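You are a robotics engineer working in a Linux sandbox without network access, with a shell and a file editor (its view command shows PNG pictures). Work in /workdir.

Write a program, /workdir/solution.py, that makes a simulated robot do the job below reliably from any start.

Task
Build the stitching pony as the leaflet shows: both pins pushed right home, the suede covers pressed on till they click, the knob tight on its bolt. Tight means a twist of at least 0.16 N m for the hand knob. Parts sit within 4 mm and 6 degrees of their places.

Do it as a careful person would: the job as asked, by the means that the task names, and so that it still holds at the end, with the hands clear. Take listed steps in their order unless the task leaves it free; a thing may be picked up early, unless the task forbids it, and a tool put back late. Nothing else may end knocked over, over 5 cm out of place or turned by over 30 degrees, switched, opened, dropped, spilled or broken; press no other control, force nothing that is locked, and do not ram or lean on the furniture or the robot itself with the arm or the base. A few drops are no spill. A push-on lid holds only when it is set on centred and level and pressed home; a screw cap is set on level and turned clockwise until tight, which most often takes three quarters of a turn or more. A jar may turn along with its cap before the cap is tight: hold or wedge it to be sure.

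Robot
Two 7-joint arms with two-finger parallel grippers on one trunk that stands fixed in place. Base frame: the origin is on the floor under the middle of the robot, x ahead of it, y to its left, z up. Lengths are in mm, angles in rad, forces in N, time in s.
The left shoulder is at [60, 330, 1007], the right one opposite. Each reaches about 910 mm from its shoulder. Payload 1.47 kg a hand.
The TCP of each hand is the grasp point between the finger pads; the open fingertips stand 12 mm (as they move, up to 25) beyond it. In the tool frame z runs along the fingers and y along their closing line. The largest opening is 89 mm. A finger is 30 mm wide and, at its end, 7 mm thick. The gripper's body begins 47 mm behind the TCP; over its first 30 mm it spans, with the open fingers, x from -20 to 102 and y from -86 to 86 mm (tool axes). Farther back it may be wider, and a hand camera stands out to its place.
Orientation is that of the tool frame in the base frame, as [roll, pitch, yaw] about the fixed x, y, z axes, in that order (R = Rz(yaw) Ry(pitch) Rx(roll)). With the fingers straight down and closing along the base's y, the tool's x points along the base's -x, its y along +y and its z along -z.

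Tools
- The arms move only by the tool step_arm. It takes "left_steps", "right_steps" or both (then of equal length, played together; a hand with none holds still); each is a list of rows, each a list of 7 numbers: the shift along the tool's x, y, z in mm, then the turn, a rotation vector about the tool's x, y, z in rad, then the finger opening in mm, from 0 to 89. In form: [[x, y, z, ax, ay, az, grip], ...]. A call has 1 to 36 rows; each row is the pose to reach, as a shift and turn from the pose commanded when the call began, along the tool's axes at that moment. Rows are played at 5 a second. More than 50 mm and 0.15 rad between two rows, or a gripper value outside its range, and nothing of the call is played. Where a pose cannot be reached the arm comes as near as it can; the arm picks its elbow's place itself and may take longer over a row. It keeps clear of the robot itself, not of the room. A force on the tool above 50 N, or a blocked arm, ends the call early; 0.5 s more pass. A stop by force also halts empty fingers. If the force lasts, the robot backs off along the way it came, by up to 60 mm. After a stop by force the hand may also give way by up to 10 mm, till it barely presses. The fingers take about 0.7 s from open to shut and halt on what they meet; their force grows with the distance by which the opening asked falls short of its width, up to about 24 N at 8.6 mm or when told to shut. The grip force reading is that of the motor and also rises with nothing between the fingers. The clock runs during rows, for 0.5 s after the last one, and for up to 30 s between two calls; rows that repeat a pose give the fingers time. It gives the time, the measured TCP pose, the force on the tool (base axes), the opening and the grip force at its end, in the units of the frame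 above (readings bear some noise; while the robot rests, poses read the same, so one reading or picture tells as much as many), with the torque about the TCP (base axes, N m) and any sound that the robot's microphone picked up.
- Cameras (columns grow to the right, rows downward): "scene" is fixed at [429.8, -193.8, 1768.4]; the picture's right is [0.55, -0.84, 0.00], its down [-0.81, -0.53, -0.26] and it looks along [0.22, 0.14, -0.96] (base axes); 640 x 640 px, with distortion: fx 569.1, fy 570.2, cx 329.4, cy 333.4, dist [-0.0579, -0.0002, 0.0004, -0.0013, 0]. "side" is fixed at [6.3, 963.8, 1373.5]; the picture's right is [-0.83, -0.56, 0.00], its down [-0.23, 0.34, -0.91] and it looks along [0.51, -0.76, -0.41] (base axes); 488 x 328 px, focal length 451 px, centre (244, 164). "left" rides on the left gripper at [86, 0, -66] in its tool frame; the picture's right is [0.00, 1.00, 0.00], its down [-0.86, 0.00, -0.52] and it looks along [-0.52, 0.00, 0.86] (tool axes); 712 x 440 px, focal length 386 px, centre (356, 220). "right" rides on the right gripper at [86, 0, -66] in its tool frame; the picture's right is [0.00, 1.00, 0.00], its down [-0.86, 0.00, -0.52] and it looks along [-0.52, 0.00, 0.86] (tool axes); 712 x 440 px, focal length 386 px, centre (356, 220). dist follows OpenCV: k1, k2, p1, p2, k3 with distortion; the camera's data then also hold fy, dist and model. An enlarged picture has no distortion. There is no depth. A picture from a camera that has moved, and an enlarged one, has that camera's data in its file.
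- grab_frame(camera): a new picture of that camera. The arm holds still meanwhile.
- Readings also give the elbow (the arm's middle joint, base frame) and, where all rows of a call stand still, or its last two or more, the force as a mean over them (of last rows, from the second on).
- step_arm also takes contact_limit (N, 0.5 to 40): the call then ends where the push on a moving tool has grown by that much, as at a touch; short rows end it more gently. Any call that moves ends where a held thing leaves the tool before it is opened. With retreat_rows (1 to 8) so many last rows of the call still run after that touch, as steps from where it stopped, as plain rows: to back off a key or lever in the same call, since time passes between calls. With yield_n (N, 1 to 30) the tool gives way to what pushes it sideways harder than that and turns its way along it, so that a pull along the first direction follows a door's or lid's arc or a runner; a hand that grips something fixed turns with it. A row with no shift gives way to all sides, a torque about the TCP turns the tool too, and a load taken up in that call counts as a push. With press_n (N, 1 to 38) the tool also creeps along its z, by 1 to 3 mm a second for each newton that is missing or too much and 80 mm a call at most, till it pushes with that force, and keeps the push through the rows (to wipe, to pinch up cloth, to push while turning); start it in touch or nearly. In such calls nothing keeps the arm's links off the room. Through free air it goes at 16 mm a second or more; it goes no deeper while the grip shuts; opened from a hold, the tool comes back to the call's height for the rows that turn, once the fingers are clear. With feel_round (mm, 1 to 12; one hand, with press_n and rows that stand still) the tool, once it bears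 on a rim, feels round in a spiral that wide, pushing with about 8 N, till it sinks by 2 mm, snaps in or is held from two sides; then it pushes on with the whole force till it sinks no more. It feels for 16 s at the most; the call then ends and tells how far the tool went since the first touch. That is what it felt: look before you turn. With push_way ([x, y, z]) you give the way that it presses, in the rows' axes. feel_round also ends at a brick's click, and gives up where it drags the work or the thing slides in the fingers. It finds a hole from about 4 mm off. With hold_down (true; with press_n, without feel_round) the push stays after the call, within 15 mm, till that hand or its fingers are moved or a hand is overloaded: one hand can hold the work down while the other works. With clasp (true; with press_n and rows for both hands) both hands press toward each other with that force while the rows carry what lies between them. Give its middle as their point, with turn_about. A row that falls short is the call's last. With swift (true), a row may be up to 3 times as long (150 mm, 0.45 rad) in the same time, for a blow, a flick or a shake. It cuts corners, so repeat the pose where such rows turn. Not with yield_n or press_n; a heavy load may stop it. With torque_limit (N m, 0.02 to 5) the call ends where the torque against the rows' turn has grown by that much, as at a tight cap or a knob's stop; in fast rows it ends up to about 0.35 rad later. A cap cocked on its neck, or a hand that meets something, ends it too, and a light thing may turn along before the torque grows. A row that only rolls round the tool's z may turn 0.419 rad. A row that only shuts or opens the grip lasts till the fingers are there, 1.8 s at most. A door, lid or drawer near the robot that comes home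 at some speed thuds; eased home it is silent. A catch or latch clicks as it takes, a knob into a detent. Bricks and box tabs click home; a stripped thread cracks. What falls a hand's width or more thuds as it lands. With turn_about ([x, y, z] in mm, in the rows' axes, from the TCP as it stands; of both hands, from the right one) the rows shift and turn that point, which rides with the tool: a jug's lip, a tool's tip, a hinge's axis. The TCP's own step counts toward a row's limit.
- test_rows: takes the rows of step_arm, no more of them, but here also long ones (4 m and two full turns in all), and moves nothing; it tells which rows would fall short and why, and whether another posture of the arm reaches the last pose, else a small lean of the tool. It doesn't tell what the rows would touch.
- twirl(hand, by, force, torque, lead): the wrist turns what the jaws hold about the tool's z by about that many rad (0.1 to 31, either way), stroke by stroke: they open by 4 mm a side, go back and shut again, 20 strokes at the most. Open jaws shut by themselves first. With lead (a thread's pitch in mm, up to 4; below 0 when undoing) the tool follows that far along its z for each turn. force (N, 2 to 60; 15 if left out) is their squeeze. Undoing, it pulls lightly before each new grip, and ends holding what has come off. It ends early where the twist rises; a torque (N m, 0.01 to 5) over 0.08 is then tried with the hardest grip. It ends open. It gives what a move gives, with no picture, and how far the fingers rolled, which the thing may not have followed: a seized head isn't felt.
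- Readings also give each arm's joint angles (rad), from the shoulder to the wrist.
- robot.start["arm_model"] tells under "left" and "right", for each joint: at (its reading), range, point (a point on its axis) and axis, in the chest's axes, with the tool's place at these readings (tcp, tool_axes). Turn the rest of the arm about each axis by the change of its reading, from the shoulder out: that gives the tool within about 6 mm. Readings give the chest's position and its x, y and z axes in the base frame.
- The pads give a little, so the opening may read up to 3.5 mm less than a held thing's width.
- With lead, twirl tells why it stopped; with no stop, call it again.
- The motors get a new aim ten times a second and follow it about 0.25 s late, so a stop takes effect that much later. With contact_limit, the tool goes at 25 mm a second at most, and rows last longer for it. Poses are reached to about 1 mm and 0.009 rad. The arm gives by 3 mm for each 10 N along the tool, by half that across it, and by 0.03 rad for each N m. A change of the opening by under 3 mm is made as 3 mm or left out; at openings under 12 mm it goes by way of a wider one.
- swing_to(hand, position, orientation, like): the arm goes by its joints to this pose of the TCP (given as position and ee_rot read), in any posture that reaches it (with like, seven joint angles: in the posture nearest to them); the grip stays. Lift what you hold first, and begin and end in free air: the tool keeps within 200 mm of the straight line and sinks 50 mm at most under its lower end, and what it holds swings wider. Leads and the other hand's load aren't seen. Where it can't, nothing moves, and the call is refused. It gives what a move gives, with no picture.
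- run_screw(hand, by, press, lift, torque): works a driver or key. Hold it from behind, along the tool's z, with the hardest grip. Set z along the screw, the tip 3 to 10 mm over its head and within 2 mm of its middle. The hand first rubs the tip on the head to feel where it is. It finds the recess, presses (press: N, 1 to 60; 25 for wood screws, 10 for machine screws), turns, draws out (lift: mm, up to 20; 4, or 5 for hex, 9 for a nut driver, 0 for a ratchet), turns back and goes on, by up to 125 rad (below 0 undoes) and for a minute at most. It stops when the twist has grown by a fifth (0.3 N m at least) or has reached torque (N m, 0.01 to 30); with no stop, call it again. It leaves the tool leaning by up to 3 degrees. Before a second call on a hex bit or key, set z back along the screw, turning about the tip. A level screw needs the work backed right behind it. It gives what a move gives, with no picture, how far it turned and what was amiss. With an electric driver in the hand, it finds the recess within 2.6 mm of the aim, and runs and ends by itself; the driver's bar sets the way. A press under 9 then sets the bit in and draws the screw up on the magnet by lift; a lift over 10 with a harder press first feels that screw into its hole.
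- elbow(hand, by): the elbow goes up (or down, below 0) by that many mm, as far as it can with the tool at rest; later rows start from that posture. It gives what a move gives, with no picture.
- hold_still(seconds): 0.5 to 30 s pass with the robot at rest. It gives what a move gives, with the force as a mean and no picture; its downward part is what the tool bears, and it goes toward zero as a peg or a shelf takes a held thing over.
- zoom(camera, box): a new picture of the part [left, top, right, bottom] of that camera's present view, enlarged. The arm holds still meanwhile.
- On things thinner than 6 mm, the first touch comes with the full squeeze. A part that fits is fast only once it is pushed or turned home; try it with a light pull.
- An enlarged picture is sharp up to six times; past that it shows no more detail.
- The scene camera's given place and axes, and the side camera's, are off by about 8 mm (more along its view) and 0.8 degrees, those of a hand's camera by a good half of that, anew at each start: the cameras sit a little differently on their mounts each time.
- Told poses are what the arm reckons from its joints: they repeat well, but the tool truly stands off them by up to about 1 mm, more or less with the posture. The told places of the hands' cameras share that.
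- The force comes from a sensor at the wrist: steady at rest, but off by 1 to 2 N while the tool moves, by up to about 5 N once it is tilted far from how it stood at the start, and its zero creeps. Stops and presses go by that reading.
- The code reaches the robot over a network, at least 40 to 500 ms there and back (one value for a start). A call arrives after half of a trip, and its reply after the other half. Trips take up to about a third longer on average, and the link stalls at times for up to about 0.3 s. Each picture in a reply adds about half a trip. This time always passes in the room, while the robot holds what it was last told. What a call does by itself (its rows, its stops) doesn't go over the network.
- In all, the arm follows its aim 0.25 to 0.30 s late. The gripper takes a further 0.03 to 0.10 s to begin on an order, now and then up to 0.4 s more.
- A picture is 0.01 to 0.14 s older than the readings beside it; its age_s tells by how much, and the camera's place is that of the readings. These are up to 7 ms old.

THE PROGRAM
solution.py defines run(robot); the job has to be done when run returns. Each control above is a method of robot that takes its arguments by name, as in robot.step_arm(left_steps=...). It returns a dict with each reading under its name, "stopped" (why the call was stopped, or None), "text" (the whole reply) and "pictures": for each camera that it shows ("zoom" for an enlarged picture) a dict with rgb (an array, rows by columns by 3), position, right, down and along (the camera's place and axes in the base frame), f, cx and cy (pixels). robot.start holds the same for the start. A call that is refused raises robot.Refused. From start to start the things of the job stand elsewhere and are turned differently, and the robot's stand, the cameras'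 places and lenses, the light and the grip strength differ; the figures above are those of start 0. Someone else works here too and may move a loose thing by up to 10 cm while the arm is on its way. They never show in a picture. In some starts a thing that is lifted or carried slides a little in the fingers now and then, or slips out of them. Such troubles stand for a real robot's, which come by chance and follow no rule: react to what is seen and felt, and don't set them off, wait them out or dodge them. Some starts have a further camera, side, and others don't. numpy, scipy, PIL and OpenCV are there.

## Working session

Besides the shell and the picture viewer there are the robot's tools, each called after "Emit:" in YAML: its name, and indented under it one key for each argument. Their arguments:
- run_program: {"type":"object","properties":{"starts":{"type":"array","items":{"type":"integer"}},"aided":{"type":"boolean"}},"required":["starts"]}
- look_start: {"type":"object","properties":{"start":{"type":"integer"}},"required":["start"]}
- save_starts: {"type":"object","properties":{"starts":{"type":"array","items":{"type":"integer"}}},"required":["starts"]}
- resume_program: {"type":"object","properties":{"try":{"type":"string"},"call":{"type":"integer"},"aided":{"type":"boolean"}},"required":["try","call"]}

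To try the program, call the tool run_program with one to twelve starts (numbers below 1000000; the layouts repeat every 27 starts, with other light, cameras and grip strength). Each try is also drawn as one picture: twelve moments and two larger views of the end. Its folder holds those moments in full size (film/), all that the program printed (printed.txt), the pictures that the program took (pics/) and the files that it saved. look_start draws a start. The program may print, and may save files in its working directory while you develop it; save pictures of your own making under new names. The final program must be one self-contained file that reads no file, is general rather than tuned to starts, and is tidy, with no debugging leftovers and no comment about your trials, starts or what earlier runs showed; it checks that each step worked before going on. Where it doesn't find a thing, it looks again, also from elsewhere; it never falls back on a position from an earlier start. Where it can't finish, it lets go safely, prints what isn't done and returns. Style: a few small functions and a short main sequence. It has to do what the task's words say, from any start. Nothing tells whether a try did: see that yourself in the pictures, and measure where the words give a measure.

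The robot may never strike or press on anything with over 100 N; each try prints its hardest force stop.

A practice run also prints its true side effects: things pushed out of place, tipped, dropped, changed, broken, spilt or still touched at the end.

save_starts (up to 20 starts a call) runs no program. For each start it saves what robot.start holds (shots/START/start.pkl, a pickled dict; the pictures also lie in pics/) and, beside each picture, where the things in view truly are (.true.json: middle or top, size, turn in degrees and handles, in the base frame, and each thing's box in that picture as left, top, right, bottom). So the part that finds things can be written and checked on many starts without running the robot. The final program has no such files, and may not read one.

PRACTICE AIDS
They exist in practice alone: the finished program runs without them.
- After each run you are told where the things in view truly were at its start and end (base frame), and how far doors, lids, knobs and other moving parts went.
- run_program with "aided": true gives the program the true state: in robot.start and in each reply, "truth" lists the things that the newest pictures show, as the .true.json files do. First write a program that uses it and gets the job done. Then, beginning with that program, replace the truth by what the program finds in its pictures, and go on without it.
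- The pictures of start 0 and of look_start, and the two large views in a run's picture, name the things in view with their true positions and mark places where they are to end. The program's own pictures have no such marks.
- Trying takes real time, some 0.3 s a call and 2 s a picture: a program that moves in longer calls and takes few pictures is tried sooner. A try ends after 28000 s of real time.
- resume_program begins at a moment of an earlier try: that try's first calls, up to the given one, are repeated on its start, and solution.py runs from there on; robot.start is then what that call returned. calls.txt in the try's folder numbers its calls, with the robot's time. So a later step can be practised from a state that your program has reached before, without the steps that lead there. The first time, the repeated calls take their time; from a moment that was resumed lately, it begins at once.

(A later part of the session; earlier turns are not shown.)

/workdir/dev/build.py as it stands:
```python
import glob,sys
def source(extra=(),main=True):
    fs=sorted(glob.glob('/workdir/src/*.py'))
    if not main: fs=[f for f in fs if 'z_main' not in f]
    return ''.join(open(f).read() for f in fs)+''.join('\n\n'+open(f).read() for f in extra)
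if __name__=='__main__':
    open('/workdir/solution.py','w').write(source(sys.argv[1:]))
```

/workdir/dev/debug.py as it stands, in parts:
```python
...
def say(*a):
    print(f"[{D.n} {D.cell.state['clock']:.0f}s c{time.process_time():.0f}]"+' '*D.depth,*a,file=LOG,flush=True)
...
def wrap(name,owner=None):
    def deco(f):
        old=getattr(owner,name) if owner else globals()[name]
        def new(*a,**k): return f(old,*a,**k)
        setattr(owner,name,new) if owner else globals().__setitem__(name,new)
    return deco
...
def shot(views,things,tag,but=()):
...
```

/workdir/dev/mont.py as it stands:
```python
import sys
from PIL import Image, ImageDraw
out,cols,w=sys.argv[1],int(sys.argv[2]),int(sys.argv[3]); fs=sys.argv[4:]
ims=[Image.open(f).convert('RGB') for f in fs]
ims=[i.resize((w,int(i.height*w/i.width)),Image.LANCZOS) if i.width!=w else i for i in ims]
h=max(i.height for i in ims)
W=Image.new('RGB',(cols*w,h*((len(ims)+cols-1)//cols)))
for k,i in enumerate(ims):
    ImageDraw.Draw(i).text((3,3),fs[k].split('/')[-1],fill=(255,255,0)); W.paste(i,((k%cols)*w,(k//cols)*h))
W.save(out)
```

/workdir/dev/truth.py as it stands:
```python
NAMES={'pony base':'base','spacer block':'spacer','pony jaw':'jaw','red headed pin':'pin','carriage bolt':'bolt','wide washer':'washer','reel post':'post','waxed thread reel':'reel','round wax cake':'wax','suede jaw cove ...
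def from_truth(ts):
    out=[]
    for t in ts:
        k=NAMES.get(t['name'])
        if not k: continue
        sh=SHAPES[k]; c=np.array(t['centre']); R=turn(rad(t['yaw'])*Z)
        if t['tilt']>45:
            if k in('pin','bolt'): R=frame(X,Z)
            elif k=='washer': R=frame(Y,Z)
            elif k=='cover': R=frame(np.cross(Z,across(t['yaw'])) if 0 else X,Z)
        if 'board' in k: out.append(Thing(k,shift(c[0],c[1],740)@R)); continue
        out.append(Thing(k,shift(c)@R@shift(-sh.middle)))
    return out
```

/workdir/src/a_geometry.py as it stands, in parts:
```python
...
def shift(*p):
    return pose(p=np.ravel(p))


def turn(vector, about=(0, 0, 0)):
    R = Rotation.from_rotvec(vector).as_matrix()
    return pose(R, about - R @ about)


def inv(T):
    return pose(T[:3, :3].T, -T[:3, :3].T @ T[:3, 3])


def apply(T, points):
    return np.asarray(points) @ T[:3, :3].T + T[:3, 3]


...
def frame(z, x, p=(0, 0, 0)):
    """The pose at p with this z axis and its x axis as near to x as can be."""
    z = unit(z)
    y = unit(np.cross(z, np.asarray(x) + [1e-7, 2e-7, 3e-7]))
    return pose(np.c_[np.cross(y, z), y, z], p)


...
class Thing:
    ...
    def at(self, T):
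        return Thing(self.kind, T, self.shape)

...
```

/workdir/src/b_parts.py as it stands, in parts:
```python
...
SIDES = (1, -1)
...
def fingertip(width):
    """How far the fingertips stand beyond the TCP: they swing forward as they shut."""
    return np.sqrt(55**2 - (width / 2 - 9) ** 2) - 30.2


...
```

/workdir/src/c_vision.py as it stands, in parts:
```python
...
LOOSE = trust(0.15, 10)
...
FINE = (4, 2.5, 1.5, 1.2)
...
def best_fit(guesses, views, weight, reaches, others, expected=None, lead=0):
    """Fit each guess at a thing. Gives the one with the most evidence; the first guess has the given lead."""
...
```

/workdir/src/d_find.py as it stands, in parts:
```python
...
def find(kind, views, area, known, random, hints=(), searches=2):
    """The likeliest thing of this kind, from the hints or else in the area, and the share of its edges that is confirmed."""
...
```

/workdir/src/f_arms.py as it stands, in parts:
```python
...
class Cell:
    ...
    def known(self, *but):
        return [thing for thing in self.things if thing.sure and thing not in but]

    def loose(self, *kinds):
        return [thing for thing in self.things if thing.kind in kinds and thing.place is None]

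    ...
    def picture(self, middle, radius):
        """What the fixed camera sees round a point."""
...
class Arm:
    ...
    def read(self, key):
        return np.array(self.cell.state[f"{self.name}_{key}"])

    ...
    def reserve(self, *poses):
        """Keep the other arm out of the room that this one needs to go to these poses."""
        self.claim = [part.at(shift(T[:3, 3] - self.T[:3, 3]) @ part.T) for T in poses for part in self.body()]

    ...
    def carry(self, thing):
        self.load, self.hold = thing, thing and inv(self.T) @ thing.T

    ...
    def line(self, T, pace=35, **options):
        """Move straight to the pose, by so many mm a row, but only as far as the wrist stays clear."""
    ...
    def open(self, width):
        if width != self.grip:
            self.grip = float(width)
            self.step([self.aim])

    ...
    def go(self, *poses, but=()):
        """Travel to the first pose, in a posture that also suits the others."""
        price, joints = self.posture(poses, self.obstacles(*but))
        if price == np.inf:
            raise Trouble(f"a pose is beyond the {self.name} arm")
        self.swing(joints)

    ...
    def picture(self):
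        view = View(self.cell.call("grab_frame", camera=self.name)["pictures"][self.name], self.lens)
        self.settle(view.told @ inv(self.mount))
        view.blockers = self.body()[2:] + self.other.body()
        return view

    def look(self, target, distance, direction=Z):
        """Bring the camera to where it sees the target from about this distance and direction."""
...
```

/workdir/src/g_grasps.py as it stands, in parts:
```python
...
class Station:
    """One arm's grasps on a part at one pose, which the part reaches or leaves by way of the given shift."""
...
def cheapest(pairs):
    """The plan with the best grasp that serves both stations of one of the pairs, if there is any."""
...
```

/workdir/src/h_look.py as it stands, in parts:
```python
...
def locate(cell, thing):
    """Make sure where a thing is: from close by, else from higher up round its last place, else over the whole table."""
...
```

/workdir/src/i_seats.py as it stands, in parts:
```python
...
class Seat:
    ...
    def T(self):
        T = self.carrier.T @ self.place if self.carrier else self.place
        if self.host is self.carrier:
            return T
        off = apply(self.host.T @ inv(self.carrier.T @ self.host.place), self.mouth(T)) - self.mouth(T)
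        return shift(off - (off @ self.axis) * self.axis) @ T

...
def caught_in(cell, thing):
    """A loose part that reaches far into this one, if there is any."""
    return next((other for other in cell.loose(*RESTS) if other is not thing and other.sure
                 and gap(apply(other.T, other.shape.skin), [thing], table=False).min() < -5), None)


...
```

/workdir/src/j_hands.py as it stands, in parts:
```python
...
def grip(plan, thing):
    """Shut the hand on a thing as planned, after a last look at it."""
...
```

View /tmp/m.jpg

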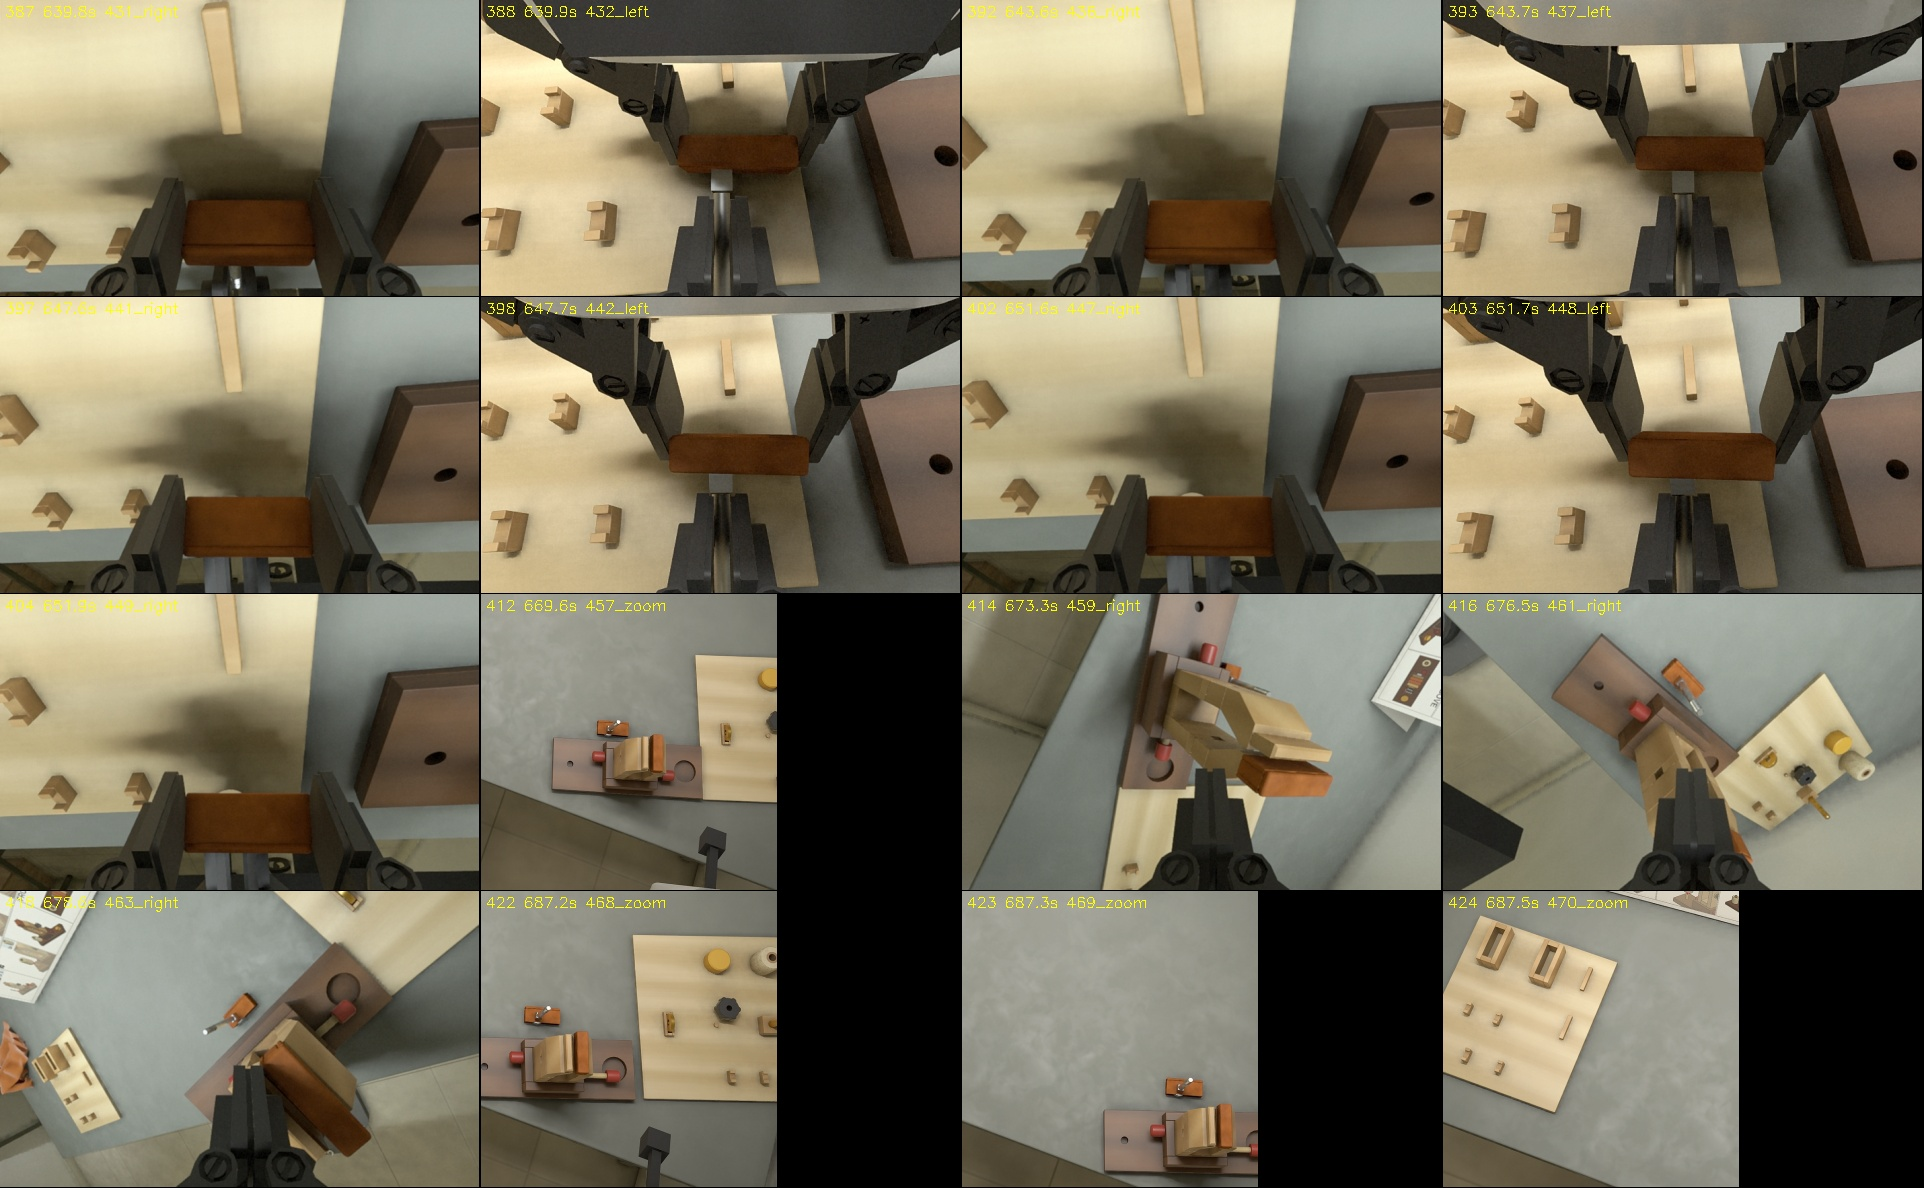

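```bash
cd /workdir; grep -n "UNTANGLE\|PULL\|grip \|PRINT\|find cover\|find bolt" runs/045_start88/log.txt | tail -n +14 | sed 's/ c[0-9]*\]/]/; s/ views//; s/  */ /g' | cut -c1-170 | head -70; ls runs/045_start88 | grep -E "pull|ck"
```

```text
194:[385 650s] find cover [516.2 154.9 762.7] up [-0.1, -0.02, 0.99] 0.90 2 true[ 1.2 -0.1 -0.3]
196:[392 662s] find bolt [475.2 165.7 756.2] up [0.99, 0.04, -0.12] 0.91 2 true[ 1.2 -1.3 1.2]
197:[392 662s] UNTANGLE cover bolt
199:[394 668s] grip bolt left price 15.5 w 8 z [0.79, -0.04, -0.62] -> [0.79, -0.04, -0.62] local [23.2 0. 41.2]
202:[401 684s] grip cover right price 8.7 w 54.5 z [-0.15, 0.04, -0.99] -> [-0.15, 0.04, -0.99] local [-16.2 -0. 29.2]
205:[409 698s] PULL 0.1 gone [ 0.3 -0.1 3.5] F [ 1.4 -0.2 -4.2] w 55.3 other [-1.3 0.7 3.8] 8.0 None
206:[412 700s] PULL 0.2 gone [0.5 0.2 6.4] F [ 2.2 -1.4 -7.5] w 55.3 other [-2.3 2.2 7.1] 8.0 None
207:[413 701s] PULL 0.3 gone [-1. 0. 10.7] F [ 2. -1.7 -7.3] w 54.9 other [-1.8 2.2 7.7] 8.0 None
208:[414 703s] PULL 0.4 gone [-1.4 -0.2 14.6] F [ 1.2 -1.4 -8.1] w 54.9 other [-2. 2.2 9.6] 8.0 None
209:[417 704s] PULL 0.5 gone [-1.8 -0.5 18.6] F [ 0.3 -1.6 -10.3] w 54.9 other [-2. 2.7 12.4] 8.0 None
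210:[418 706s] PULL 0.6 gone [-2.1 -0.2 22.4] F [ -0.4 -2.7 -11.8] w 54.9 other [-1.4 3. 14.2] 8.0 None
211:[419 707s] PULL 0.7 gone [-2.2 -0.2 26.1] F [ 0.1 -2.9 -13.1] w 54.9 other [-0.7 3.3 16.3] 8.0 None
212:[422 709s] PULL 0.8 gone [-3.1 -0.7 29.7] F [ 0.8 -2.2 -15.4] w 54.9 other [-1.3 3.2 17.2] 8.0 None
213:[423 710s] PULL 0.9 gone [-3.2 -0.7 31.6] F [ 0.9 -2.6 -17.7] w 54.9 other [-1.2 3.3 18.9] 8.0 None
214:[424 712s] PULL 1.0 gone [-3.9 -1.3 35. ] F [ 1.3 -2.6 -20.2] w 54.9 other [-1.6 3. 21.1] 10.1 None
227:[447 746s] find cover [ 622.2 -153.6 754.7] up [-0.05, -0.05, 1.0] 0.84 2 true[-0.8 0.4 0.7]
228:[447 746s] grip cover right price 4.1 w 54.5 z [0.07, -0.04, -1.0] -> [-0.0, -0.0, -1.0] local [-7. -0. 27.7]
266:[496 819s] PRINT Starting this step afresh: the cover doesn't go in
280:[525 869s] find cover [ 624.3 -150.3 754.4] up [0.05, -0.05, 1.0] 0.88 2 true[0.3 0.7 0.4]
281:[525 869s] grip cover right price 4.3 w 54.5 z [-0.04, -0.06, -1.0] -> [0.0, -0.0, -1.0] local [ 7. 0. 27.7]
287:[535 904s] PRINT Starting this step afresh: the cover slipped out of the right hand
292:[555 939s] find cover [575. 43.7 753.9] up [-0.07, -0.05, 1.0] 0.88 4 true[ 1. -0.3 -0.1]
293:[562 950s] find cover [575.5 44.6 754.5] up [-0.07, -0.04, 1.0] 0.84 2 true[1.5 0.6 0.5]
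296:[568 962s] find cover [575.2 44.4 754.6] up [-0.08, -0.04, 1.0] 0.92 2 true[1.2 0.4 0.6]
297:[568 962s] grip cover left price 5.8 w 54.5 z [-0.08, -0.01, -1.0] -> [0.0, -0.0, -1.0] local [12. 0. 27.7]
335:[616 1043s] PRINT Starting this step afresh: the cover doesn't go in
349:[646 1094s] find cover [661.2 49.6 754. ] up [-0.05, -0.04, 1.0] 0.94 2 true[ 1.2 -0.4 -0. ]
350:[646 1094s] grip cover left price 4.2 w 54.5 z [-0.03, 0.06, -1.0] -> [-0.0, -0.0, -1.0] local [-7. -0. 27.7]
388:[695 1163s] PRINT Starting this step afresh: the cover doesn't go in
402:[728 1215s] find cover [659.6 54.4 754.5] up [0.05, -0.05, 1.0] 0.92 2 true[0.6 0.4 0.5]
403:[728 1215s] grip cover left price 3.9 w 54.5 z [0.06, 0.03, -1.0] -> [0.0, -0.0, -1.0] local [ 7. 0. 27.7]
441:[777 1296s] PRINT Starting this step afresh: the cover doesn't go in
455:[806 1344s] find cover [623.5 52.5 754.1] up [0.1, -0.02, 0.99] 0.90 2 true[ 0.5 -0.5 0.1]
456:[806 1344s] grip cover left price 4.0 w 54.5 z [-0.09, -0.06, -0.99] -> [-0.0, -0.0, -1.0] local [ 7. 0. 27.7]
494:[855 1424s] PRINT Starting this step afresh: the cover doesn't go in
ck121.pkl
ck175.pkl
ck231.pkl
ck283.pkl
ck335.pkl
ck376.pkl
ck52.pkl
d0411_pull.jpg
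d0416_pull.jpg
d0421_pull.jpg
d0426_pull.jpg
```

```bash
cd /workdir; python3 - <<'E'
import cv2,numpy as np,glob
ims=[]
for f in sorted(glob.glob('runs/045_start88/d0*_pull.jpg'))+sorted(glob.glob('runs/045_start61/d0*_pull.jpg')):
    im=cv2.imread(f); ims.append(np.vstack([im[330:660,330:740],im[200:530,1068+330:1068+740]]))
cv2.imwrite('/tmp/m.jpg',np.vstack([np.hstack(ims[:4]),np.hstack(ims[4:])]))
E
```

```text
(no output)
```

View /tmp/m.jpg

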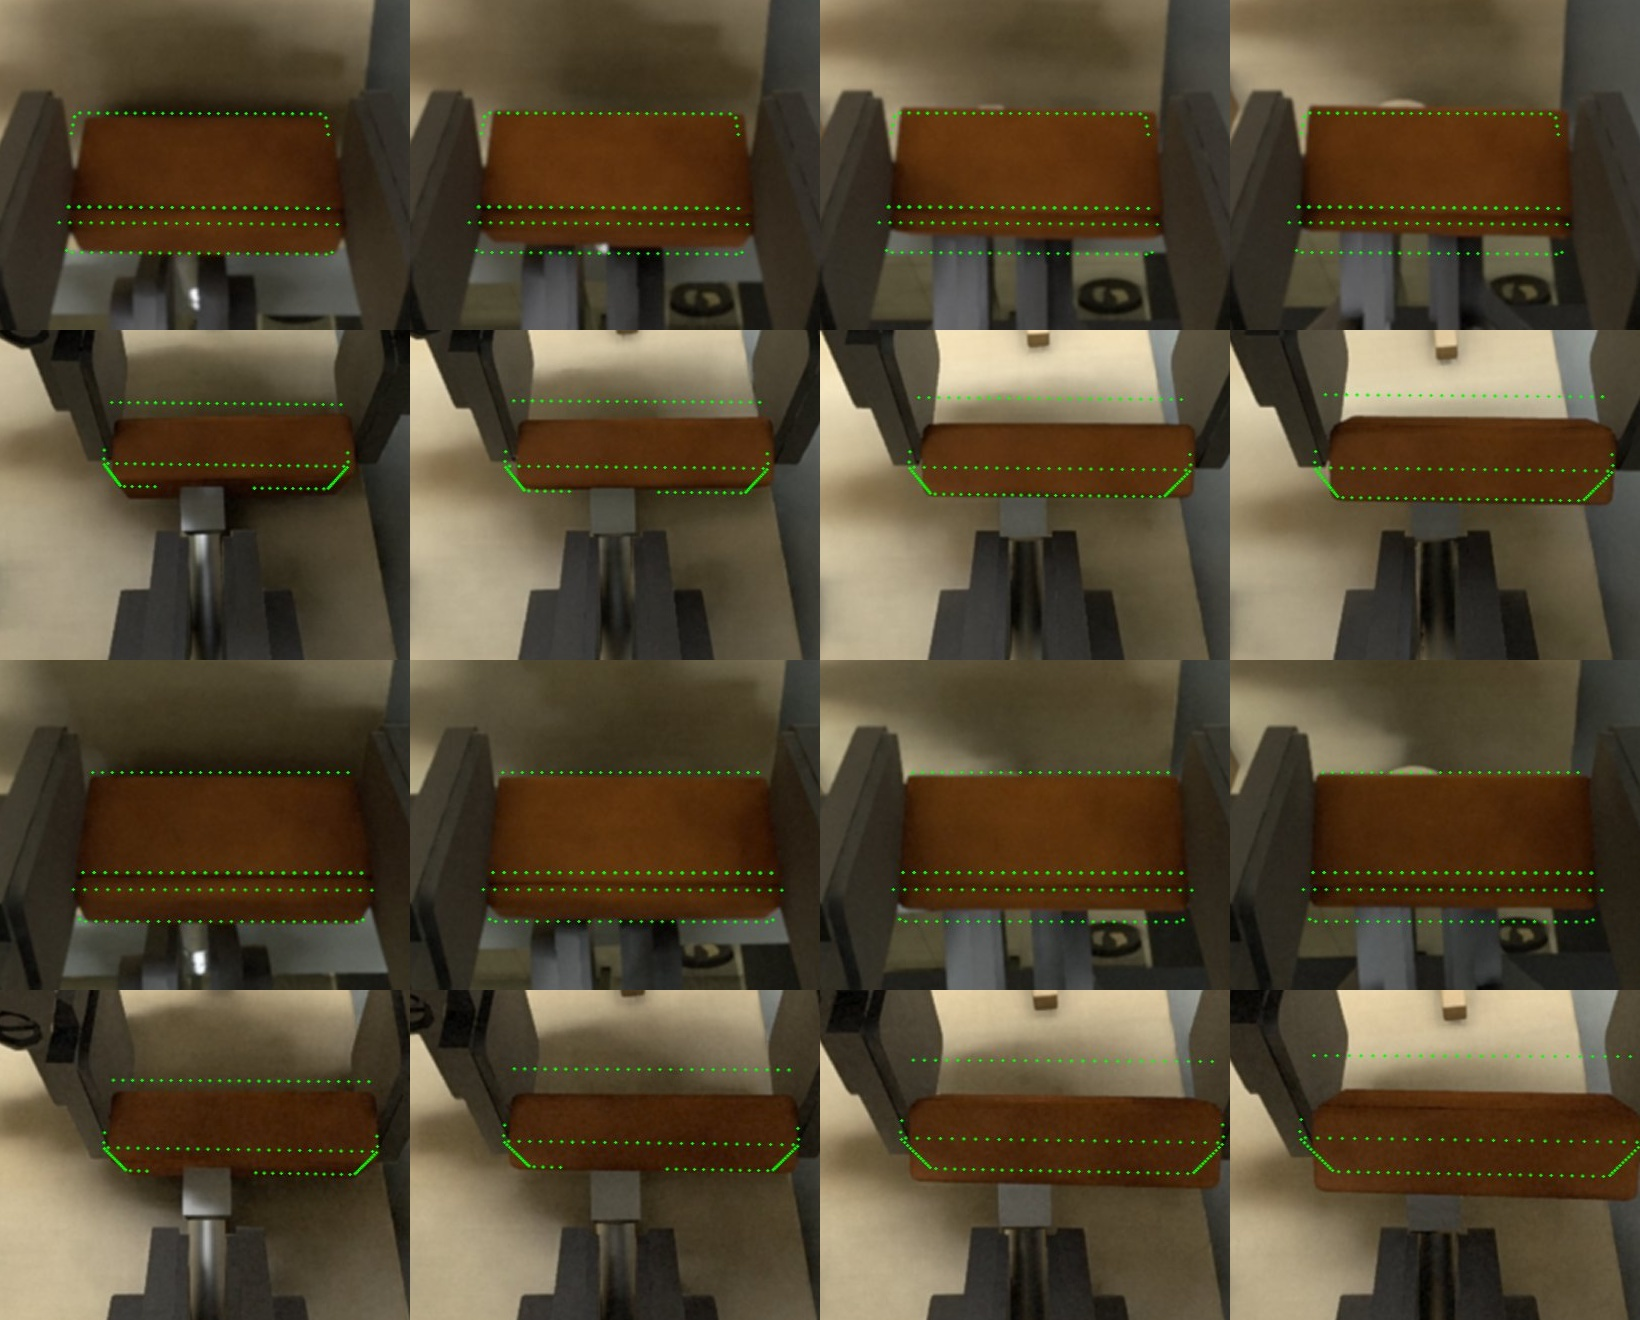

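```bash
cd /workdir; cat > dev/exp7.py <<'E'
RESUME='/workdir/runs/045_start88/ck52.pkl'
def both(tag,a,b): say(tag,'F',a.read('force'),'w',a.read('width'),'other F',b.read('force'),'M',(100*b.read('moment')@b.T[:3,:3]).round(),'w',b.read('width'),'apart',(a.T-b.T)[:3,3])
@wrap('persist')
def _(old,cell,step,*args):
    if step is survey: return
    cover=[c for c in cell.loose('cover') if caught_in(cell,c)][0]; bolt=caught_in(cell,cover)
    locate(cell,cover); locate(cell,bolt)
    a,b=cell.left,cell.right
    st=Station(a,cover,cover.T,60*Z); st.prices[:,st.widths<50]=np.inf; st.prices+=6*(1+st.tools[...,2,2])
    plan=cheapest([(st,st)]); rel=inv(cover.T)@bolt.T; cell.things.remove(bolt)
    grasp=grip(plan,cover); cover.T=a.T@inv(grasp); a.carry(cover); a.line(shift(0,0,260)@a.aim,8)
    # bolt pointing to the right, opening down
    x=cover.T[:3,:3].T@(cover.T@rel)[:3,2]; s=np.sign(x[0])
    goal=frame(Z,-Y*s,(520,90,1010))
    a.go(goal@inv(a.hold)); a.reserve(a.T)
    bolt.T=cover.T@rel; cell.things.append(bolt)
    views=[b.look(bolt.middle,170,np.array(d)) for d in ((-1,-.6,0.1),(-.2,-.8,.7))]
    t,sh=find('bolt',views,None,cell.known(bolt),cell.random,[bolt.at(bolt.T)],0); bolt.T=t.T; say('rel',(inv(cover.T)@bolt.T)[:3,3])
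    axis=bolt.T[:3,2]; side=max([k*bolt.T[:3,j] for j in (0,1) for k in SIDES],key=lambda v:v[2])
    tool=frame(-axis,side,apply(bolt.T,(0,0,13.5+fingertip(10))))
    b.open(24); b.go(tool@shift(0,0,-90),tool,but=[bolt]); shot([b.picture()],[bolt],'pull'); b.line(tool,5); b.open(0); both('held',a,b)
    A,B=a.aim,b.aim; up=cover.T[:3,2]
    for k in range(1,9):
        a.line(shift(3*k*up)@A,2); both(f'pull {3*k}',a,b)
        if k%2==0:
            for ang in (0.3,-0.3,0):
                b.line(B@turn(ang*Z)); both(f'  twist {ang}',a,b)
            shot([a.picture(),b.picture(),cell.picture(cover.middle,80)],[],'pull')
    for k in range(9,16):
        a.line(shift(3*k*up)@A,2); both(f'pull {3*k}',a,b)
    shot([a.picture(),b.picture(),cell.picture(cover.middle,80)],[],'pull')
    raise SystemExit
E
python3 dev/build.py dev/debug.py dev/exp7.py
```

```text
(no output)
```

Emit:
resume_program:
  try: "045_start88"
  call: 52
  aided: true

```text
start 88: the program ran to its end; ended at 224 s after 77 calls; force stops 1, the hardest at 52 N; side effects: sp jaw0 on the floor; sp cover1 is still touched; picture: runs/046_start88/film.png
truly, at the start (base frame, mm): pony base middle [656.0, -114.0, 769.0], turned -166.0 degrees; spacer block middle [695.0, 26.0, 768.0], turned 54.0 degrees; pony jaw middle [435.0, 211.0, 755.0], turned -23.0 degrees; red headed pin middle [561.0, 322.0, 766.0], turned 92.0 degrees; pony jaw middle [607.0, 301.0, 844.0], turned -19.0 degrees; red headed pin middle [493.0, -383.0, 765.0], turned 179.0 degrees; carriage bolt middle [474.0, 167.0, 755.0], turned -155.0 degrees; wide washer middle [571.0, -263.0, 763.0], turned -179.0 degrees; reel post middle [574.0, -418.0, 784.0], turned 91.0 degrees; waxed thread reel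 middle [674.0, -416.0, 772.0], turned 91.0 degrees; round wax cake middle [672.0, -336.0, 762.0], turned 91.0 degrees; suede jaw cover middle [699.0, 100.0, 753.0], turned -90.0 degrees; suede jaw cover middle [515.0, 156.0, 762.0], turned 175.0 degrees; hand knob middle [599.0, -345.0, 762.0], turned 143.0 degrees; pony parts board middle [587.0, -338.0, 754.0], turned -89.0 degrees; jaw board middle [585.0, 240.0, 758.0], turned -90.0 degrees
truly, at the end (base frame, mm): pony base middle [656.0, -114.0, 769.0], turned -166.0 degrees; spacer block middle [695.0, 26.0, 768.0], turned 54.0 degrees; pony jaw middle [272.0, 177.0, 30.0], turned -151.0 degrees; red headed pin middle [561.0, 322.0, 766.0], turned 92.0 degrees; pony jaw middle [607.0, 301.0, 844.0], turned -19.0 degrees; red headed pin middle [493.0, -383.0, 765.0], turned 179.0 degrees; carriage bolt middle [527.0, 140.0, 1068.0], turned 136.0 degrees; wide washer middle [571.0, -263.0, 763.0], turned -179.0 degrees; reel post middle [574.0, -418.0, 784.0], turned 91.0 degrees; waxed thread reel middle [674.0, -416.0, 772.0], turned 91.0 degrees; round wax cake middle [672.0, -336.0, 762.0], turned 91.0 degrees; suede jaw cover middle [699.0, 100.0, 753.0], turned -90.0 degrees; suede jaw cover middle [519.0, 98.0, 1074.0], turned 89.0 degrees; hand knob middle [599.0, -345.0, 762.0], turned 143.0 degrees; jaw board middle [585.0, 240.0, 758.0], turned -90.0 degrees
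DEV STOP
cpu 13 MB 178
```

```bash
cd /workdir; cut -c1-200 runs/046_start88/log.txt | tail -22; ls runs/046_start88/*.jpg
```

```text
[113 208s c13]   > stops so far: 1, the hardest at 52 N
[113 208s c13] pull 24 F [1.7 3.5 4.7] w 54.9 other F [-1.5 -4.7 -2.6] M [  8. -31.  -4.] w 0.0 apart [-12.7 -25.6  38.6]
[114 210s c13]   > stops so far: 1, the hardest at 52 N
[114 210s c13]   twist 0.3 F [4.5 3.4 5.9] w 54.9 other F [-4.3 -4.3 -3.5] M [ -1. -19. -37.] w 0.0 apart [-11.9 -25.3  39.3]
[115 212s c13]   > stops so far: 1, the hardest at 52 N
[115 212s c13]   twist -0.3 F [-1.5  1.6  5.8] w 54.9 other F [ 2.  -2.7 -3.7] M [ 18. -13.  10.] w 0.0 apart [-19.3 -20.5  41.9]
[116 213s c13]   > stops so far: 1, the hardest at 52 N
[116 213s c13]   twist 0 F [2.6 0.3 1.8] w 54.9 other F [-1.6 -1.5  0.3] M [  5. -32.  -0.] w 0.0 apart [-16.3 -22.   40.4]
[120 216s c13]   > stops so far: 1, the hardest at 52 N
[120 216s c13] pull 27 F [ 0.1  0.  -1.1] w 54.9 other F [ 0.3 -1.1  3.3] M [  7. -46.  -1.] w 0.0 apart [-16.9 -25.7  41.2]
[121 218s c13]   > stops so far: 1, the hardest at 52 N
[121 218s c13] pull 30 F [-0.2 -0.1 -1.1] w 54.9 other F [ 0.2 -1.1  3.3] M [  6. -46.  -2.] w 0.0 apart [-17.7 -24.9  44.5]
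[122 219s c13]   > stops so far: 1, the hardest at 52 N
[122 219s c13] pull 33 F [ 0.   0.  -1.3] w 54.9 other F [ 0.3 -1.1  3.3] M [  7. -47.  -3.] w 0.0 apart [-17.7 -25.   48.6]
[123 220s c13]   > stops so far: 1, the hardest at 52 N
[123 220s c13] pull 36 F [-0.1  0.  -1.4] w 54.9 other F [ 0.1 -1.1  3.5] M [  4. -49.  -2.] w 0.0 apart [-17.5 -24.8  52. ]
[124 221s c13]   > stops so far: 1, the hardest at 52 N
[124 221s c13] pull 39 F [ 0.   0.1 -1. ] w 54.9 other F [ 0.5 -1.   3.3] M [ 10. -46.  -2.] w 0.0 apart [-16.8 -24.   55.1]
[125 222s c13]   > stops so far: 1, the hardest at 52 N
[125 222s c13] pull 42 F [ 0.1  0.1 -0.9] w 54.9 other F [ 0.3 -1.1  3.3] M [  6. -46.  -2.] w 0.0 apart [-16.9 -24.4  58.5]
[126 223s c13]   > stops so far: 1, the hardest at 52 N
[126 223s c13] pull 45 F [-0.2 -0.1 -1.2] w 54.9 other F [ 0.3 -1.1  3.3] M [  6. -46.  -2.] w 0.0 apart [-16.9 -24.2  62.1]
runs/046_start88/d0058_find_cover.jpg
runs/046_start88/d0064_find_bolt.jpg
runs/046_start88/d0067_re_cover.jpg
runs/046_start88/d0085_pull.jpg
runs/046_start88/d0095_pull.jpg
runs/046_start88/d0103_pull.jpg
runs/046_start88/d0111_pull.jpg
runs/046_start88/d0119_pull.jpg
runs/046_start88/d0129_pull.jpg
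```

```bash
cd /workdir; cut -c1-200 runs/046_start88/log.txt | head -22; python3 dev/mont.py /tmp/m.jpg 1 1500 runs/046_start88/d0064_find_bolt.jpg runs/046_start88/d0085_pull.jpg runs/046_start88/d0095_pull.jpg
```

```text
[52 106s c1] LOCATE cover
[58 117s c4]  find cover [517.  155.9 762.2] up [-0.12, -0.01, 0.99] 0.87 2 views true[ 2.  -0.1  0.2]
[58 117s c4] LOCATE bolt
[64 130s c8]  find bolt [479.4 166.4 755.2] up [0.72, -0.68, 0.12] 0.72 2 views true[ 5.4 -0.6  0.2]
[64 130s c10] grip cover left price 3.5 w 54.5 z [0.12, -0.0, -0.99] -> [0.12, -0.0, -0.99] local [-0.   0.  27.7]
[67 138s c10] recheck cover d[-1.4 -0.5  0.5] r[-0.  -0.1  0.1] share 0.90/176 1 views true[ 0.6 -0.7  0.8]
[70 144s c10]  width 54.9 F [-0.5  0.4  2.4]
[71 151s c10]   > heard: thud
[79 164s c12] find bolt [ 527.2  136.2 1018.3] up [-0.03, -0.99, 0.11] 0.46 2 views true[0.2 2.2 1.3]
[79 164s c12] rel [ 81.3 -10.7   4.4]
[83 172s c13] REFUSED swing_to was refused: it found no way there; nothing moved
[84 175s c13] swing right ended 0.5 rad, 87 mm off
[87 180s c13] held F [29.4 28.9 20.6] w 54.9 other F [-29.3 -30.  -18.3] M [-199.  139. -300.] w 19.2 apart [-16.1 -23.1  21.4]
[88 182s c13] pull 3 F [29.9 29.2 18.8] w 54.9 other F [-29.8 -30.3 -16.3] M [-200.  137. -287.] w 19.2 apart [ 3.   4.3 36.5]
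[89 183s c13]   > stops so far: 1, the hardest at 52 N | stopped in row 4 (left hand): the force on the tool passed its limit at 52 N (the readings are from after the stop) (hand on the other arm)
[89 183s c13] pull 6 F [-0.2  1.1  0.9] w 54.9 other F [-0.5 -0.2  1.3] M [ -6. -53.   0.] w 11.2 apart [ 2.8  4.  38.4]
[90 184s c13]   > stops so far: 1, the hardest at 52 N
[90 184s c13]   twist 0.3 F [17.5 -3.  -0.1] w 54.9 other F [-17.    1.9   2.1] M [-189.  -38. -257.] w 0.0 apart [ 8.2  0.7 37.5]
[91 186s c13]   > stops so far: 1, the hardest at 52 N
[91 186s c13]   twist -0.3 F [ 0.6  0.2 -0.1] w 54.9 other F [ 0.  -1.2  2.5] M [ 17. -52.  -2.] w 0.0 apart [-4.  10.5 38.9]
[92 187s c13]   > stops so far: 1, the hardest at 52 N
[92 187s c13]   twist 0 F [-0.1  0.3 -0.4] w 54.9 other F [ 0.1 -1.2  2.9] M [  3. -52.  -2.] w 0.0 apart [ 2.4  5.5 38. ]
```

View /tmp/m.jpg

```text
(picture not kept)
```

```bash
cd /workdir; python3 - <<'E'
s=open('dev/exp7.py').read()
s=s.replace("locate(cell,cover); locate(cell,bolt)","locate(cell,cover); say('axis',bolt.T[:3,2],bolt.T[:3,3])\n    assert bolt.T[0,2]<0")
s=s.replace("    t,sh=find('bolt',views,None,cell.known(bolt),cell.random,[bolt.at(bolt.T)],0); bolt.T=t.T; say('rel',(inv(cover.T)@bolt.T)[:3,3])",
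"    m=best_fit([bolt.at(bolt.T@turn(k*0.3*Z)@turn(j*0.1*X)) for k in range(5) for j in (-1,0,1)],views,LOOSE,(8,6,*FINE),cell.known(bolt)); bolt.T=m.thing.T; say('rel',(inv(cover.T)@bolt.T)[:3,3],m.share); shot(views,[bolt,cover],'fit')")
s=s.replace("b.line(tool,5)","b.line(tool,5,contact_limit=5)")
open('dev/exp7.py','w').write(s)
E
python3 dev/build.py dev/debug.py dev/exp7.py
```

```text
(no output)
```

Emit:
resume_program:
  try: "045_start88"
  call: 52
  aided: true

```text
start 88: the program ran to its end; ended at 118 s after 6 calls; force stops 0; side effects: none; picture: runs/047_start88/film.png
truly, at the start (base frame, mm): pony base middle [656.0, -114.0, 769.0], turned -166.0 degrees; spacer block middle [695.0, 26.0, 768.0], turned 54.0 degrees; pony jaw middle [435.0, 211.0, 755.0], turned -23.0 degrees; red headed pin middle [561.0, 322.0, 766.0], turned 92.0 degrees; pony jaw middle [607.0, 301.0, 844.0], turned -19.0 degrees; red headed pin middle [493.0, -383.0, 765.0], turned 179.0 degrees; carriage bolt middle [474.0, 167.0, 755.0], turned -155.0 degrees; wide washer middle [571.0, -263.0, 763.0], turned -179.0 degrees; reel post middle [574.0, -418.0, 784.0], turned 91.0 degrees; waxed thread reel middle [674.0, -416.0, 772.0], turned 91.0 degrees; round wax cake middle [672.0, -336.0, 762.0], turned 91.0 degrees; suede jaw cover middle [699.0, 100.0, 753.0], turned -90.0 degrees; suede jaw cover middle [515.0, 156.0, 762.0], turned 175.0 degrees; hand knob middle [599.0, -345.0, 762.0], turned 143.0 degrees; pony parts board middle [587.0, -338.0, 754.0], turned -89.0 degrees; jaw board middle [585.0, 240.0, 758.0], turned -90.0 degrees
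truly, at the end (base frame, mm): pony base middle [656.0, -114.0, 769.0], turned -166.0 degrees; spacer block middle [695.0, 26.0, 768.0], turned 54.0 degrees; pony jaw middle [435.0, 211.0, 755.0], turned -23.0 degrees; red headed pin middle [561.0, 322.0, 766.0], turned 92.0 degrees; pony jaw middle [607.0, 301.0, 844.0], turned -19.0 degrees; red headed pin middle [493.0, -383.0, 765.0], turned 179.0 degrees; carriage bolt middle [474.0, 167.0, 755.0], turned -155.0 degrees; wide washer middle [571.0, -263.0, 763.0], turned -179.0 degrees; reel post middle [574.0, -418.0, 784.0], turned 91.0 degrees; waxed thread reel middle [674.0, -416.0, 772.0], turned 91.0 degrees; round wax cake middle [672.0, -336.0, 762.0], turned 91.0 degrees; suede jaw cover middle [699.0, 100.0, 753.0], turned -90.0 degrees; suede jaw cover middle [515.0, 156.0, 762.0], turned 175.0 degrees; hand knob middle [599.0, -345.0, 762.0], turned 143.0 degrees; jaw board middle [585.0, 240.0, 758.0], turned -90.0 degrees; flannel middle [746.0, 495.0, 761.0], its own corners [[767.0, 485.0, 741.0], [671.0, 518.0, 741.0], [802.0, 423.0, 769.0], [876.0, 439.0, 745.0]], 25% lying open
CRASH 23, in run
    persist(cell, build, kind)
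    ~~~~~~~^^^^^^^^^^^^^^^^^^^
  File "solution.py", line 2148, in new
    def new(*a,**k): return f(old,*a,**k)
                            ~^^^^^^^^^^^^
  File "solution.py", line 2272, in _
    assert bolt.T[0,2]<0
           ^^^^^^^^^^^^^
AssertionError

cpu 3 MB 128
```

```bash
cd /workdir; grep -v "stops so far" runs/047_start88/log.txt | cut -c1-170; python3 - <<'E'
import cv2,numpy as np,glob
fs=sorted(glob.glob('/workdir/runs/047_start88/d0*_pull.jpg'))[1:]
ims=[cv2.resize(cv2.imread(f),(1398,330),interpolation=cv2.INTER_AREA) for f in fs]
cv2.imwrite('/tmp/m.jpg',np.vstack(ims[::2]))
E
```

```text
[52 106s c1] LOCATE cover
[58 118s c3]  find cover [516.6 155.9 762.8] up [-0.12, -0.0, 0.99] 0.90 2 views true[ 1.6 -0.1  0.8]
[58 118s c3] axis [ 1. -0.  0.] [442.5 167.2 756. ]
[58 118s c3] Traceback (most recent call last):
  File "solution.py", line 2258, in _
    try: old(robot)
         ~~~^^^^^^^
  File "solution.py", line 2123, in run
    persist(cell, build, kind)
    ~~~~~~~^^^^^^^^^^^^^^^^^^^
  File "solution.py", line 2148, in new
    def new(*a,**k): return f(old,*a,**k)
                            ~^^^^^^^^^^^^
  File "solution.py", line 2272, in _
    assert bolt.T[0,2]<0
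           ^^^^^^^^^^^^^
AssertionError
Traceback (most recent call last):
  File "<stdin>", line 4, in <module>
ValueError: need at least one array to concatenate
```

```bash
cd /workdir; python3 - <<'E'
s=open('dev/exp7.py').read()
s=s.replace("    assert bolt.T[0,2]<0","    bolt.T=frame((-0.96,0.25,-0.12),Z,(510.6,156.6,760.6))")
open('dev/exp7.py','w').write(s)
E
python3 dev/build.py dev/debug.py dev/exp7.py
```

```text
(no output)
```

Emit:
resume_program:
  try: "045_start88"
  call: 52
  aided: true

```text
start 88: the program ran to its end; ended at 205 s after 70 calls; force stops 0; side effects: sp jaw0 on the floor; sp cover1 is still touched; sp bolt is still touched; picture: runs/048_start88/film.png
truly, at the start (base frame, mm): pony base middle [656.0, -114.0, 769.0], turned -166.0 degrees; spacer block middle [695.0, 26.0, 768.0], turned 54.0 degrees; pony jaw middle [435.0, 211.0, 755.0], turned -23.0 degrees; red headed pin middle [561.0, 322.0, 766.0], turned 92.0 degrees; pony jaw middle [607.0, 301.0, 844.0], turned -19.0 degrees; red headed pin middle [493.0, -383.0, 765.0], turned 179.0 degrees; carriage bolt middle [474.0, 167.0, 755.0], turned -155.0 degrees; wide washer middle [571.0, -263.0, 763.0], turned -179.0 degrees; reel post middle [574.0, -418.0, 784.0], turned 91.0 degrees; waxed thread reel middle [674.0, -416.0, 772.0], turned 91.0 degrees; round wax cake middle [672.0, -336.0, 762.0], turned 91.0 degrees; suede jaw cover middle [699.0, 100.0, 753.0], turned -90.0 degrees; suede jaw cover middle [515.0, 156.0, 762.0], turned 175.0 degrees; hand knob middle [599.0, -345.0, 762.0], turned 143.0 degrees; pony parts board middle [587.0, -338.0, 754.0], turned -89.0 degrees; jaw board middle [585.0, 240.0, 758.0], turned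 -90.0 degrees
truly, at the end (base frame, mm): pony base middle [656.0, -114.0, 769.0], turned -166.0 degrees; spacer block middle [695.0, 26.0, 768.0], turned 54.0 degrees; pony jaw middle [273.0, 96.0, 15.0], turned 107.0 degrees; red headed pin middle [561.0, 322.0, 766.0], turned 92.0 degrees; pony jaw middle [607.0, 301.0, 844.0], turned -19.0 degrees; red headed pin middle [493.0, -383.0, 765.0], turned 179.0 degrees; carriage bolt middle [510.0, 49.0, 1044.0], turned -81.0 degrees; wide washer middle [571.0, -263.0, 763.0], turned -179.0 degrees; reel post middle [574.0, -418.0, 784.0], turned 91.0 degrees; waxed thread reel middle [674.0, -416.0, 772.0], turned 91.0 degrees; round wax cake middle [672.0, -336.0, 762.0], turned 91.0 degrees; suede jaw cover middle [699.0, 100.0, 753.0], turned -90.0 degrees; suede jaw cover middle [518.0, 86.0, 1066.0], turned -91.0 degrees; hand knob middle [599.0, -345.0, 762.0], turned 143.0 degrees; jaw board middle [585.0, 240.0, 758.0], turned -90.0 degrees
DEV STOP
cpu 7 MB 159
```

```bash
cd /workdir; grep -v "stops so far" runs/048_start88/log.txt | cut -c1-170; python3 - <<'E'
import cv2,numpy as np,glob
fs=sorted(glob.glob('/workdir/runs/048_start88/d0*_pull.jpg'))[1:]
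ims=[cv2.resize(cv2.imread(f),(1398,330),interpolation=cv2.INTER_AREA) for f in fs]
cv2.imwrite('/tmp/m.jpg',np.vstack(ims[::2]))
E
```

```text
[52 106s c1] LOCATE cover
[58 117s c2]  find cover [516.7 155.9 762.7] up [-0.12, -0.0, 0.99] 0.90 2 views true[ 1.7 -0.1  0.7]
[58 117s c2] axis [ 1. -0.  0.] [442.5 167.2 756. ]
[58 117s c4] grip cover left price 3.4 w 54.5 z [0.12, -0.01, -0.99] -> [0.12, -0.01, -0.99] local [-0.  -0.  27.7]
[61 126s c4] recheck cover d[ 0.1 -0.2 -0.2] r[-0.2  0.   0.3] share 0.95/147 1 views true[ 1.8 -0.4  0.5]
[64 131s c4]  width 54.9 F [-0.5  0.3  0.5]
[65 138s c4]   > heard: thud, thud
[70 149s c5] swing right ended 0.5 rad, 103 mm off
[74 155s c6] rel [10.6 -8.  14.8] 0.5816408568650222
[77 161s c6] swing right ended 0.9 rad, 162 mm off
[80 167s c6] held F [ 2.3 -0.1 -0.6] w 54.9 other F [-2.8 -1.4  3.5] M [ 35. -47.   1.] w 8.0 apart [ 9.1 48.8 13.5]
[81 168s c6] pull 3 F [ 2.9 -0.2 -2.8] w 54.9 other F [-3.  -1.6  5.1] M [ 39. -41.   1.] w 8.0 apart [ 9.6 49.8 14.7]
[82 169s c6] pull 6 F [ 3.   0.1 -5.3] w 54.9 other F [-3.5 -1.5  7.7] M [ 37. -35.   3.] w 8.0 apart [ 9.6 50.  16.4]
[83 170s c6]   twist 0.3 F [ 1.1  0.9 -6.4] w 54.9 other F [-1.5 -1.7  8.4] M [ 30. -53. -10.] w 8.0 apart [ 9.1 49.7 13.1]
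[84 172s c6]   twist -0.3 F [ 3.9  0.4 -5.2] w 54.9 other F [-4.  -1.6  7.4] M [ 42. -24.  -1.] w 8.0 apart [ 9.8 49.4 14.2]
[85 173s c6]   twist 0 F [ 1.6  0.1 -5. ] w 54.9 other F [-2.2 -1.2  7.8] M [ 39. -51.  -3.] w 8.0 apart [ 9.5 50.  15.1]
[89 175s c6] pull 9 F [ 2.5  0.2 -8.4] w 54.9 other F [-2.5 -1.6 10.8] M [ 39. -39.  -2.] w 8.0 apart [ 9.2 47.7 18.8]
[90 176s c6] pull 12 F [  2.3   0.7 -10.8] w 54.9 other F [-2.7 -2.1 13.2] M [ 33. -32.  -1.] w 8.0 apart [ 9.6 47.4 20.6]
[91 178s c6]   twist 0.3 F [  1.4   0.6 -10.2] w 54.9 other F [-1.1 -2.3 13. ] M [ 43. -41.  -8.] w 8.0 apart [ 8.5 49.1 18.1]
[92 179s c6]   twist -0.3 F [ 1.3  0.5 -8.1] w 54.9 other F [-1.1 -1.7 10.5] M [ 25. -28.  -3.] w 8.0 apart [ 7.1 49.2 20.8]
[93 181s c6]   twist 0 F [-0.1 -0.6 -7.1] w 54.9 other F [ 0.  -0.7  9.5] M [ 26. -42.  -8.] w 8.0 apart [ 8.2 49.2 21.6]
[97 182s c6] pull 15 F [  0.   -0.7 -10.7] w 54.9 other F [ 0.1 -1.1 13. ] M [ 33. -35.  -2.] w 8.0 apart [ 7.8 47.2 25.5]
[98 184s c6] pull 18 F [ -0.1   0.5 -13.1] w 54.9 other F [ 0.2 -1.9 15.5] M [ 34. -22.  -0.] w 8.0 apart [ 7.9 48.2 27.9]
[99 185s c6]   twist 0.3 F [ -0.3   0.8 -11.2] w 54.9 other F [ 0.4 -2.2 13.5] M [ 36. -37. -12.] w 8.0 apart [ 8.1 48.7 26.2]
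[100 187s c6]   twist -0.3 F [ -2.4  -1.2 -11.2] w 54.9 other F [ 2.2 -0.2 13.8] M [-15. -41.   6.] w 8.0 apart [ 5.7 49.3 27.1]
[101 188s c6]   twist 0 F [-2.6 -1.4 -9.9] w 54.9 other F [ 2.4 -0.2 12.2] M [ -3. -22.   2.] w 8.0 apart [ 6.6 49.5 28.2]
[105 190s c7] pull 21 F [ -2.3  -1.4 -12.1] w 54.9 other F [ 2.3  0.  14.9] M [ -6. -21.   5.] w 8.0 apart [ 6.7 47.1 30.9]
[106 191s c7] pull 24 F [ -2.6  -1.2 -14.7] w 54.9 other F [ 2.5 -0.3 17. ] M [ -9. -13.   7.] w 8.0 apart [ 6.5 47.4 32.7]
[107 192s c7]   twist 0.3 F [ -1.8  -1.1 -13.3] w 54.9 other F [ 1.7 -0.3 16.1] M [ 15. -37. -10.] w 8.0 apart [ 7.7 47.7 31.6]
[108 194s c7]   twist -0.3 F [ -6.2  -2.8 -14.2] w 54.9 other F [ 6.4  1.4 16.2] M [-56. -49.  22.] w 8.4 apart [ 3.6 49.5 32.3]
[109 195s c7]   twist 0 F [ -5.2  -1.5 -12.5] w 54.9 other F [ 4.9  0.2 15. ] M [-29. -27.  10.] w 8.0 apart [ 5.6 48.7 33.3]
[113 197s c7] pull 27 F [ -5.3  -1.9 -15.3] w 54.9 other F [ 5.2  0.4 17.4] M [-25. -20.  13.] w 8.0 apart [ 5.3 46.9 36. ]
[114 198s c7] pull 30 F [ -5.8  -2.7 -17.6] w 54.9 other F [ 6.   1.1 20.1] M [-28. -19.  15.] w 8.0 apart [ 5.7 46.9 37.9]
[115 200s c7] pull 33 F [ -6.2  -3.  -20. ] w 54.9 other F [ 6.   1.5 22.8] M [-37. -19.  16.] w 8.0 apart [ 5.7 47.2 40. ]
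[116 201s c7] pull 36 F [ -8.4  -4.9 -14.5] w 54.9 other F [ 8.4  3.6 17. ] M [-44. -48.  31.] w 8.8 apart [ 5.4 45.8 48.3]
[117 202s c7] pull 39 F [ -8.6  -5.2 -15.6] w 54.9 other F [ 8.4  3.9 17.7] M [-44. -53.  31.] w 8.8 apart [ 5.3 46.1 49.6]
[118 203s c7] pull 42 F [ -9.4  -5.4 -14.9] w 54.9 other F [ 9.1  4.2 16.9] M [-26. -56.  29.] w 8.8 apart [ 5.7 46.2 53.4]
[119 204s c7] pull 45 F [ -9.6  -6.2 -13.9] w 54.9 other F [ 9.5  4.6 16.2] M [-17. -57.  28.] w 8.8 apart [ 5.5 46.4 56.5]
```

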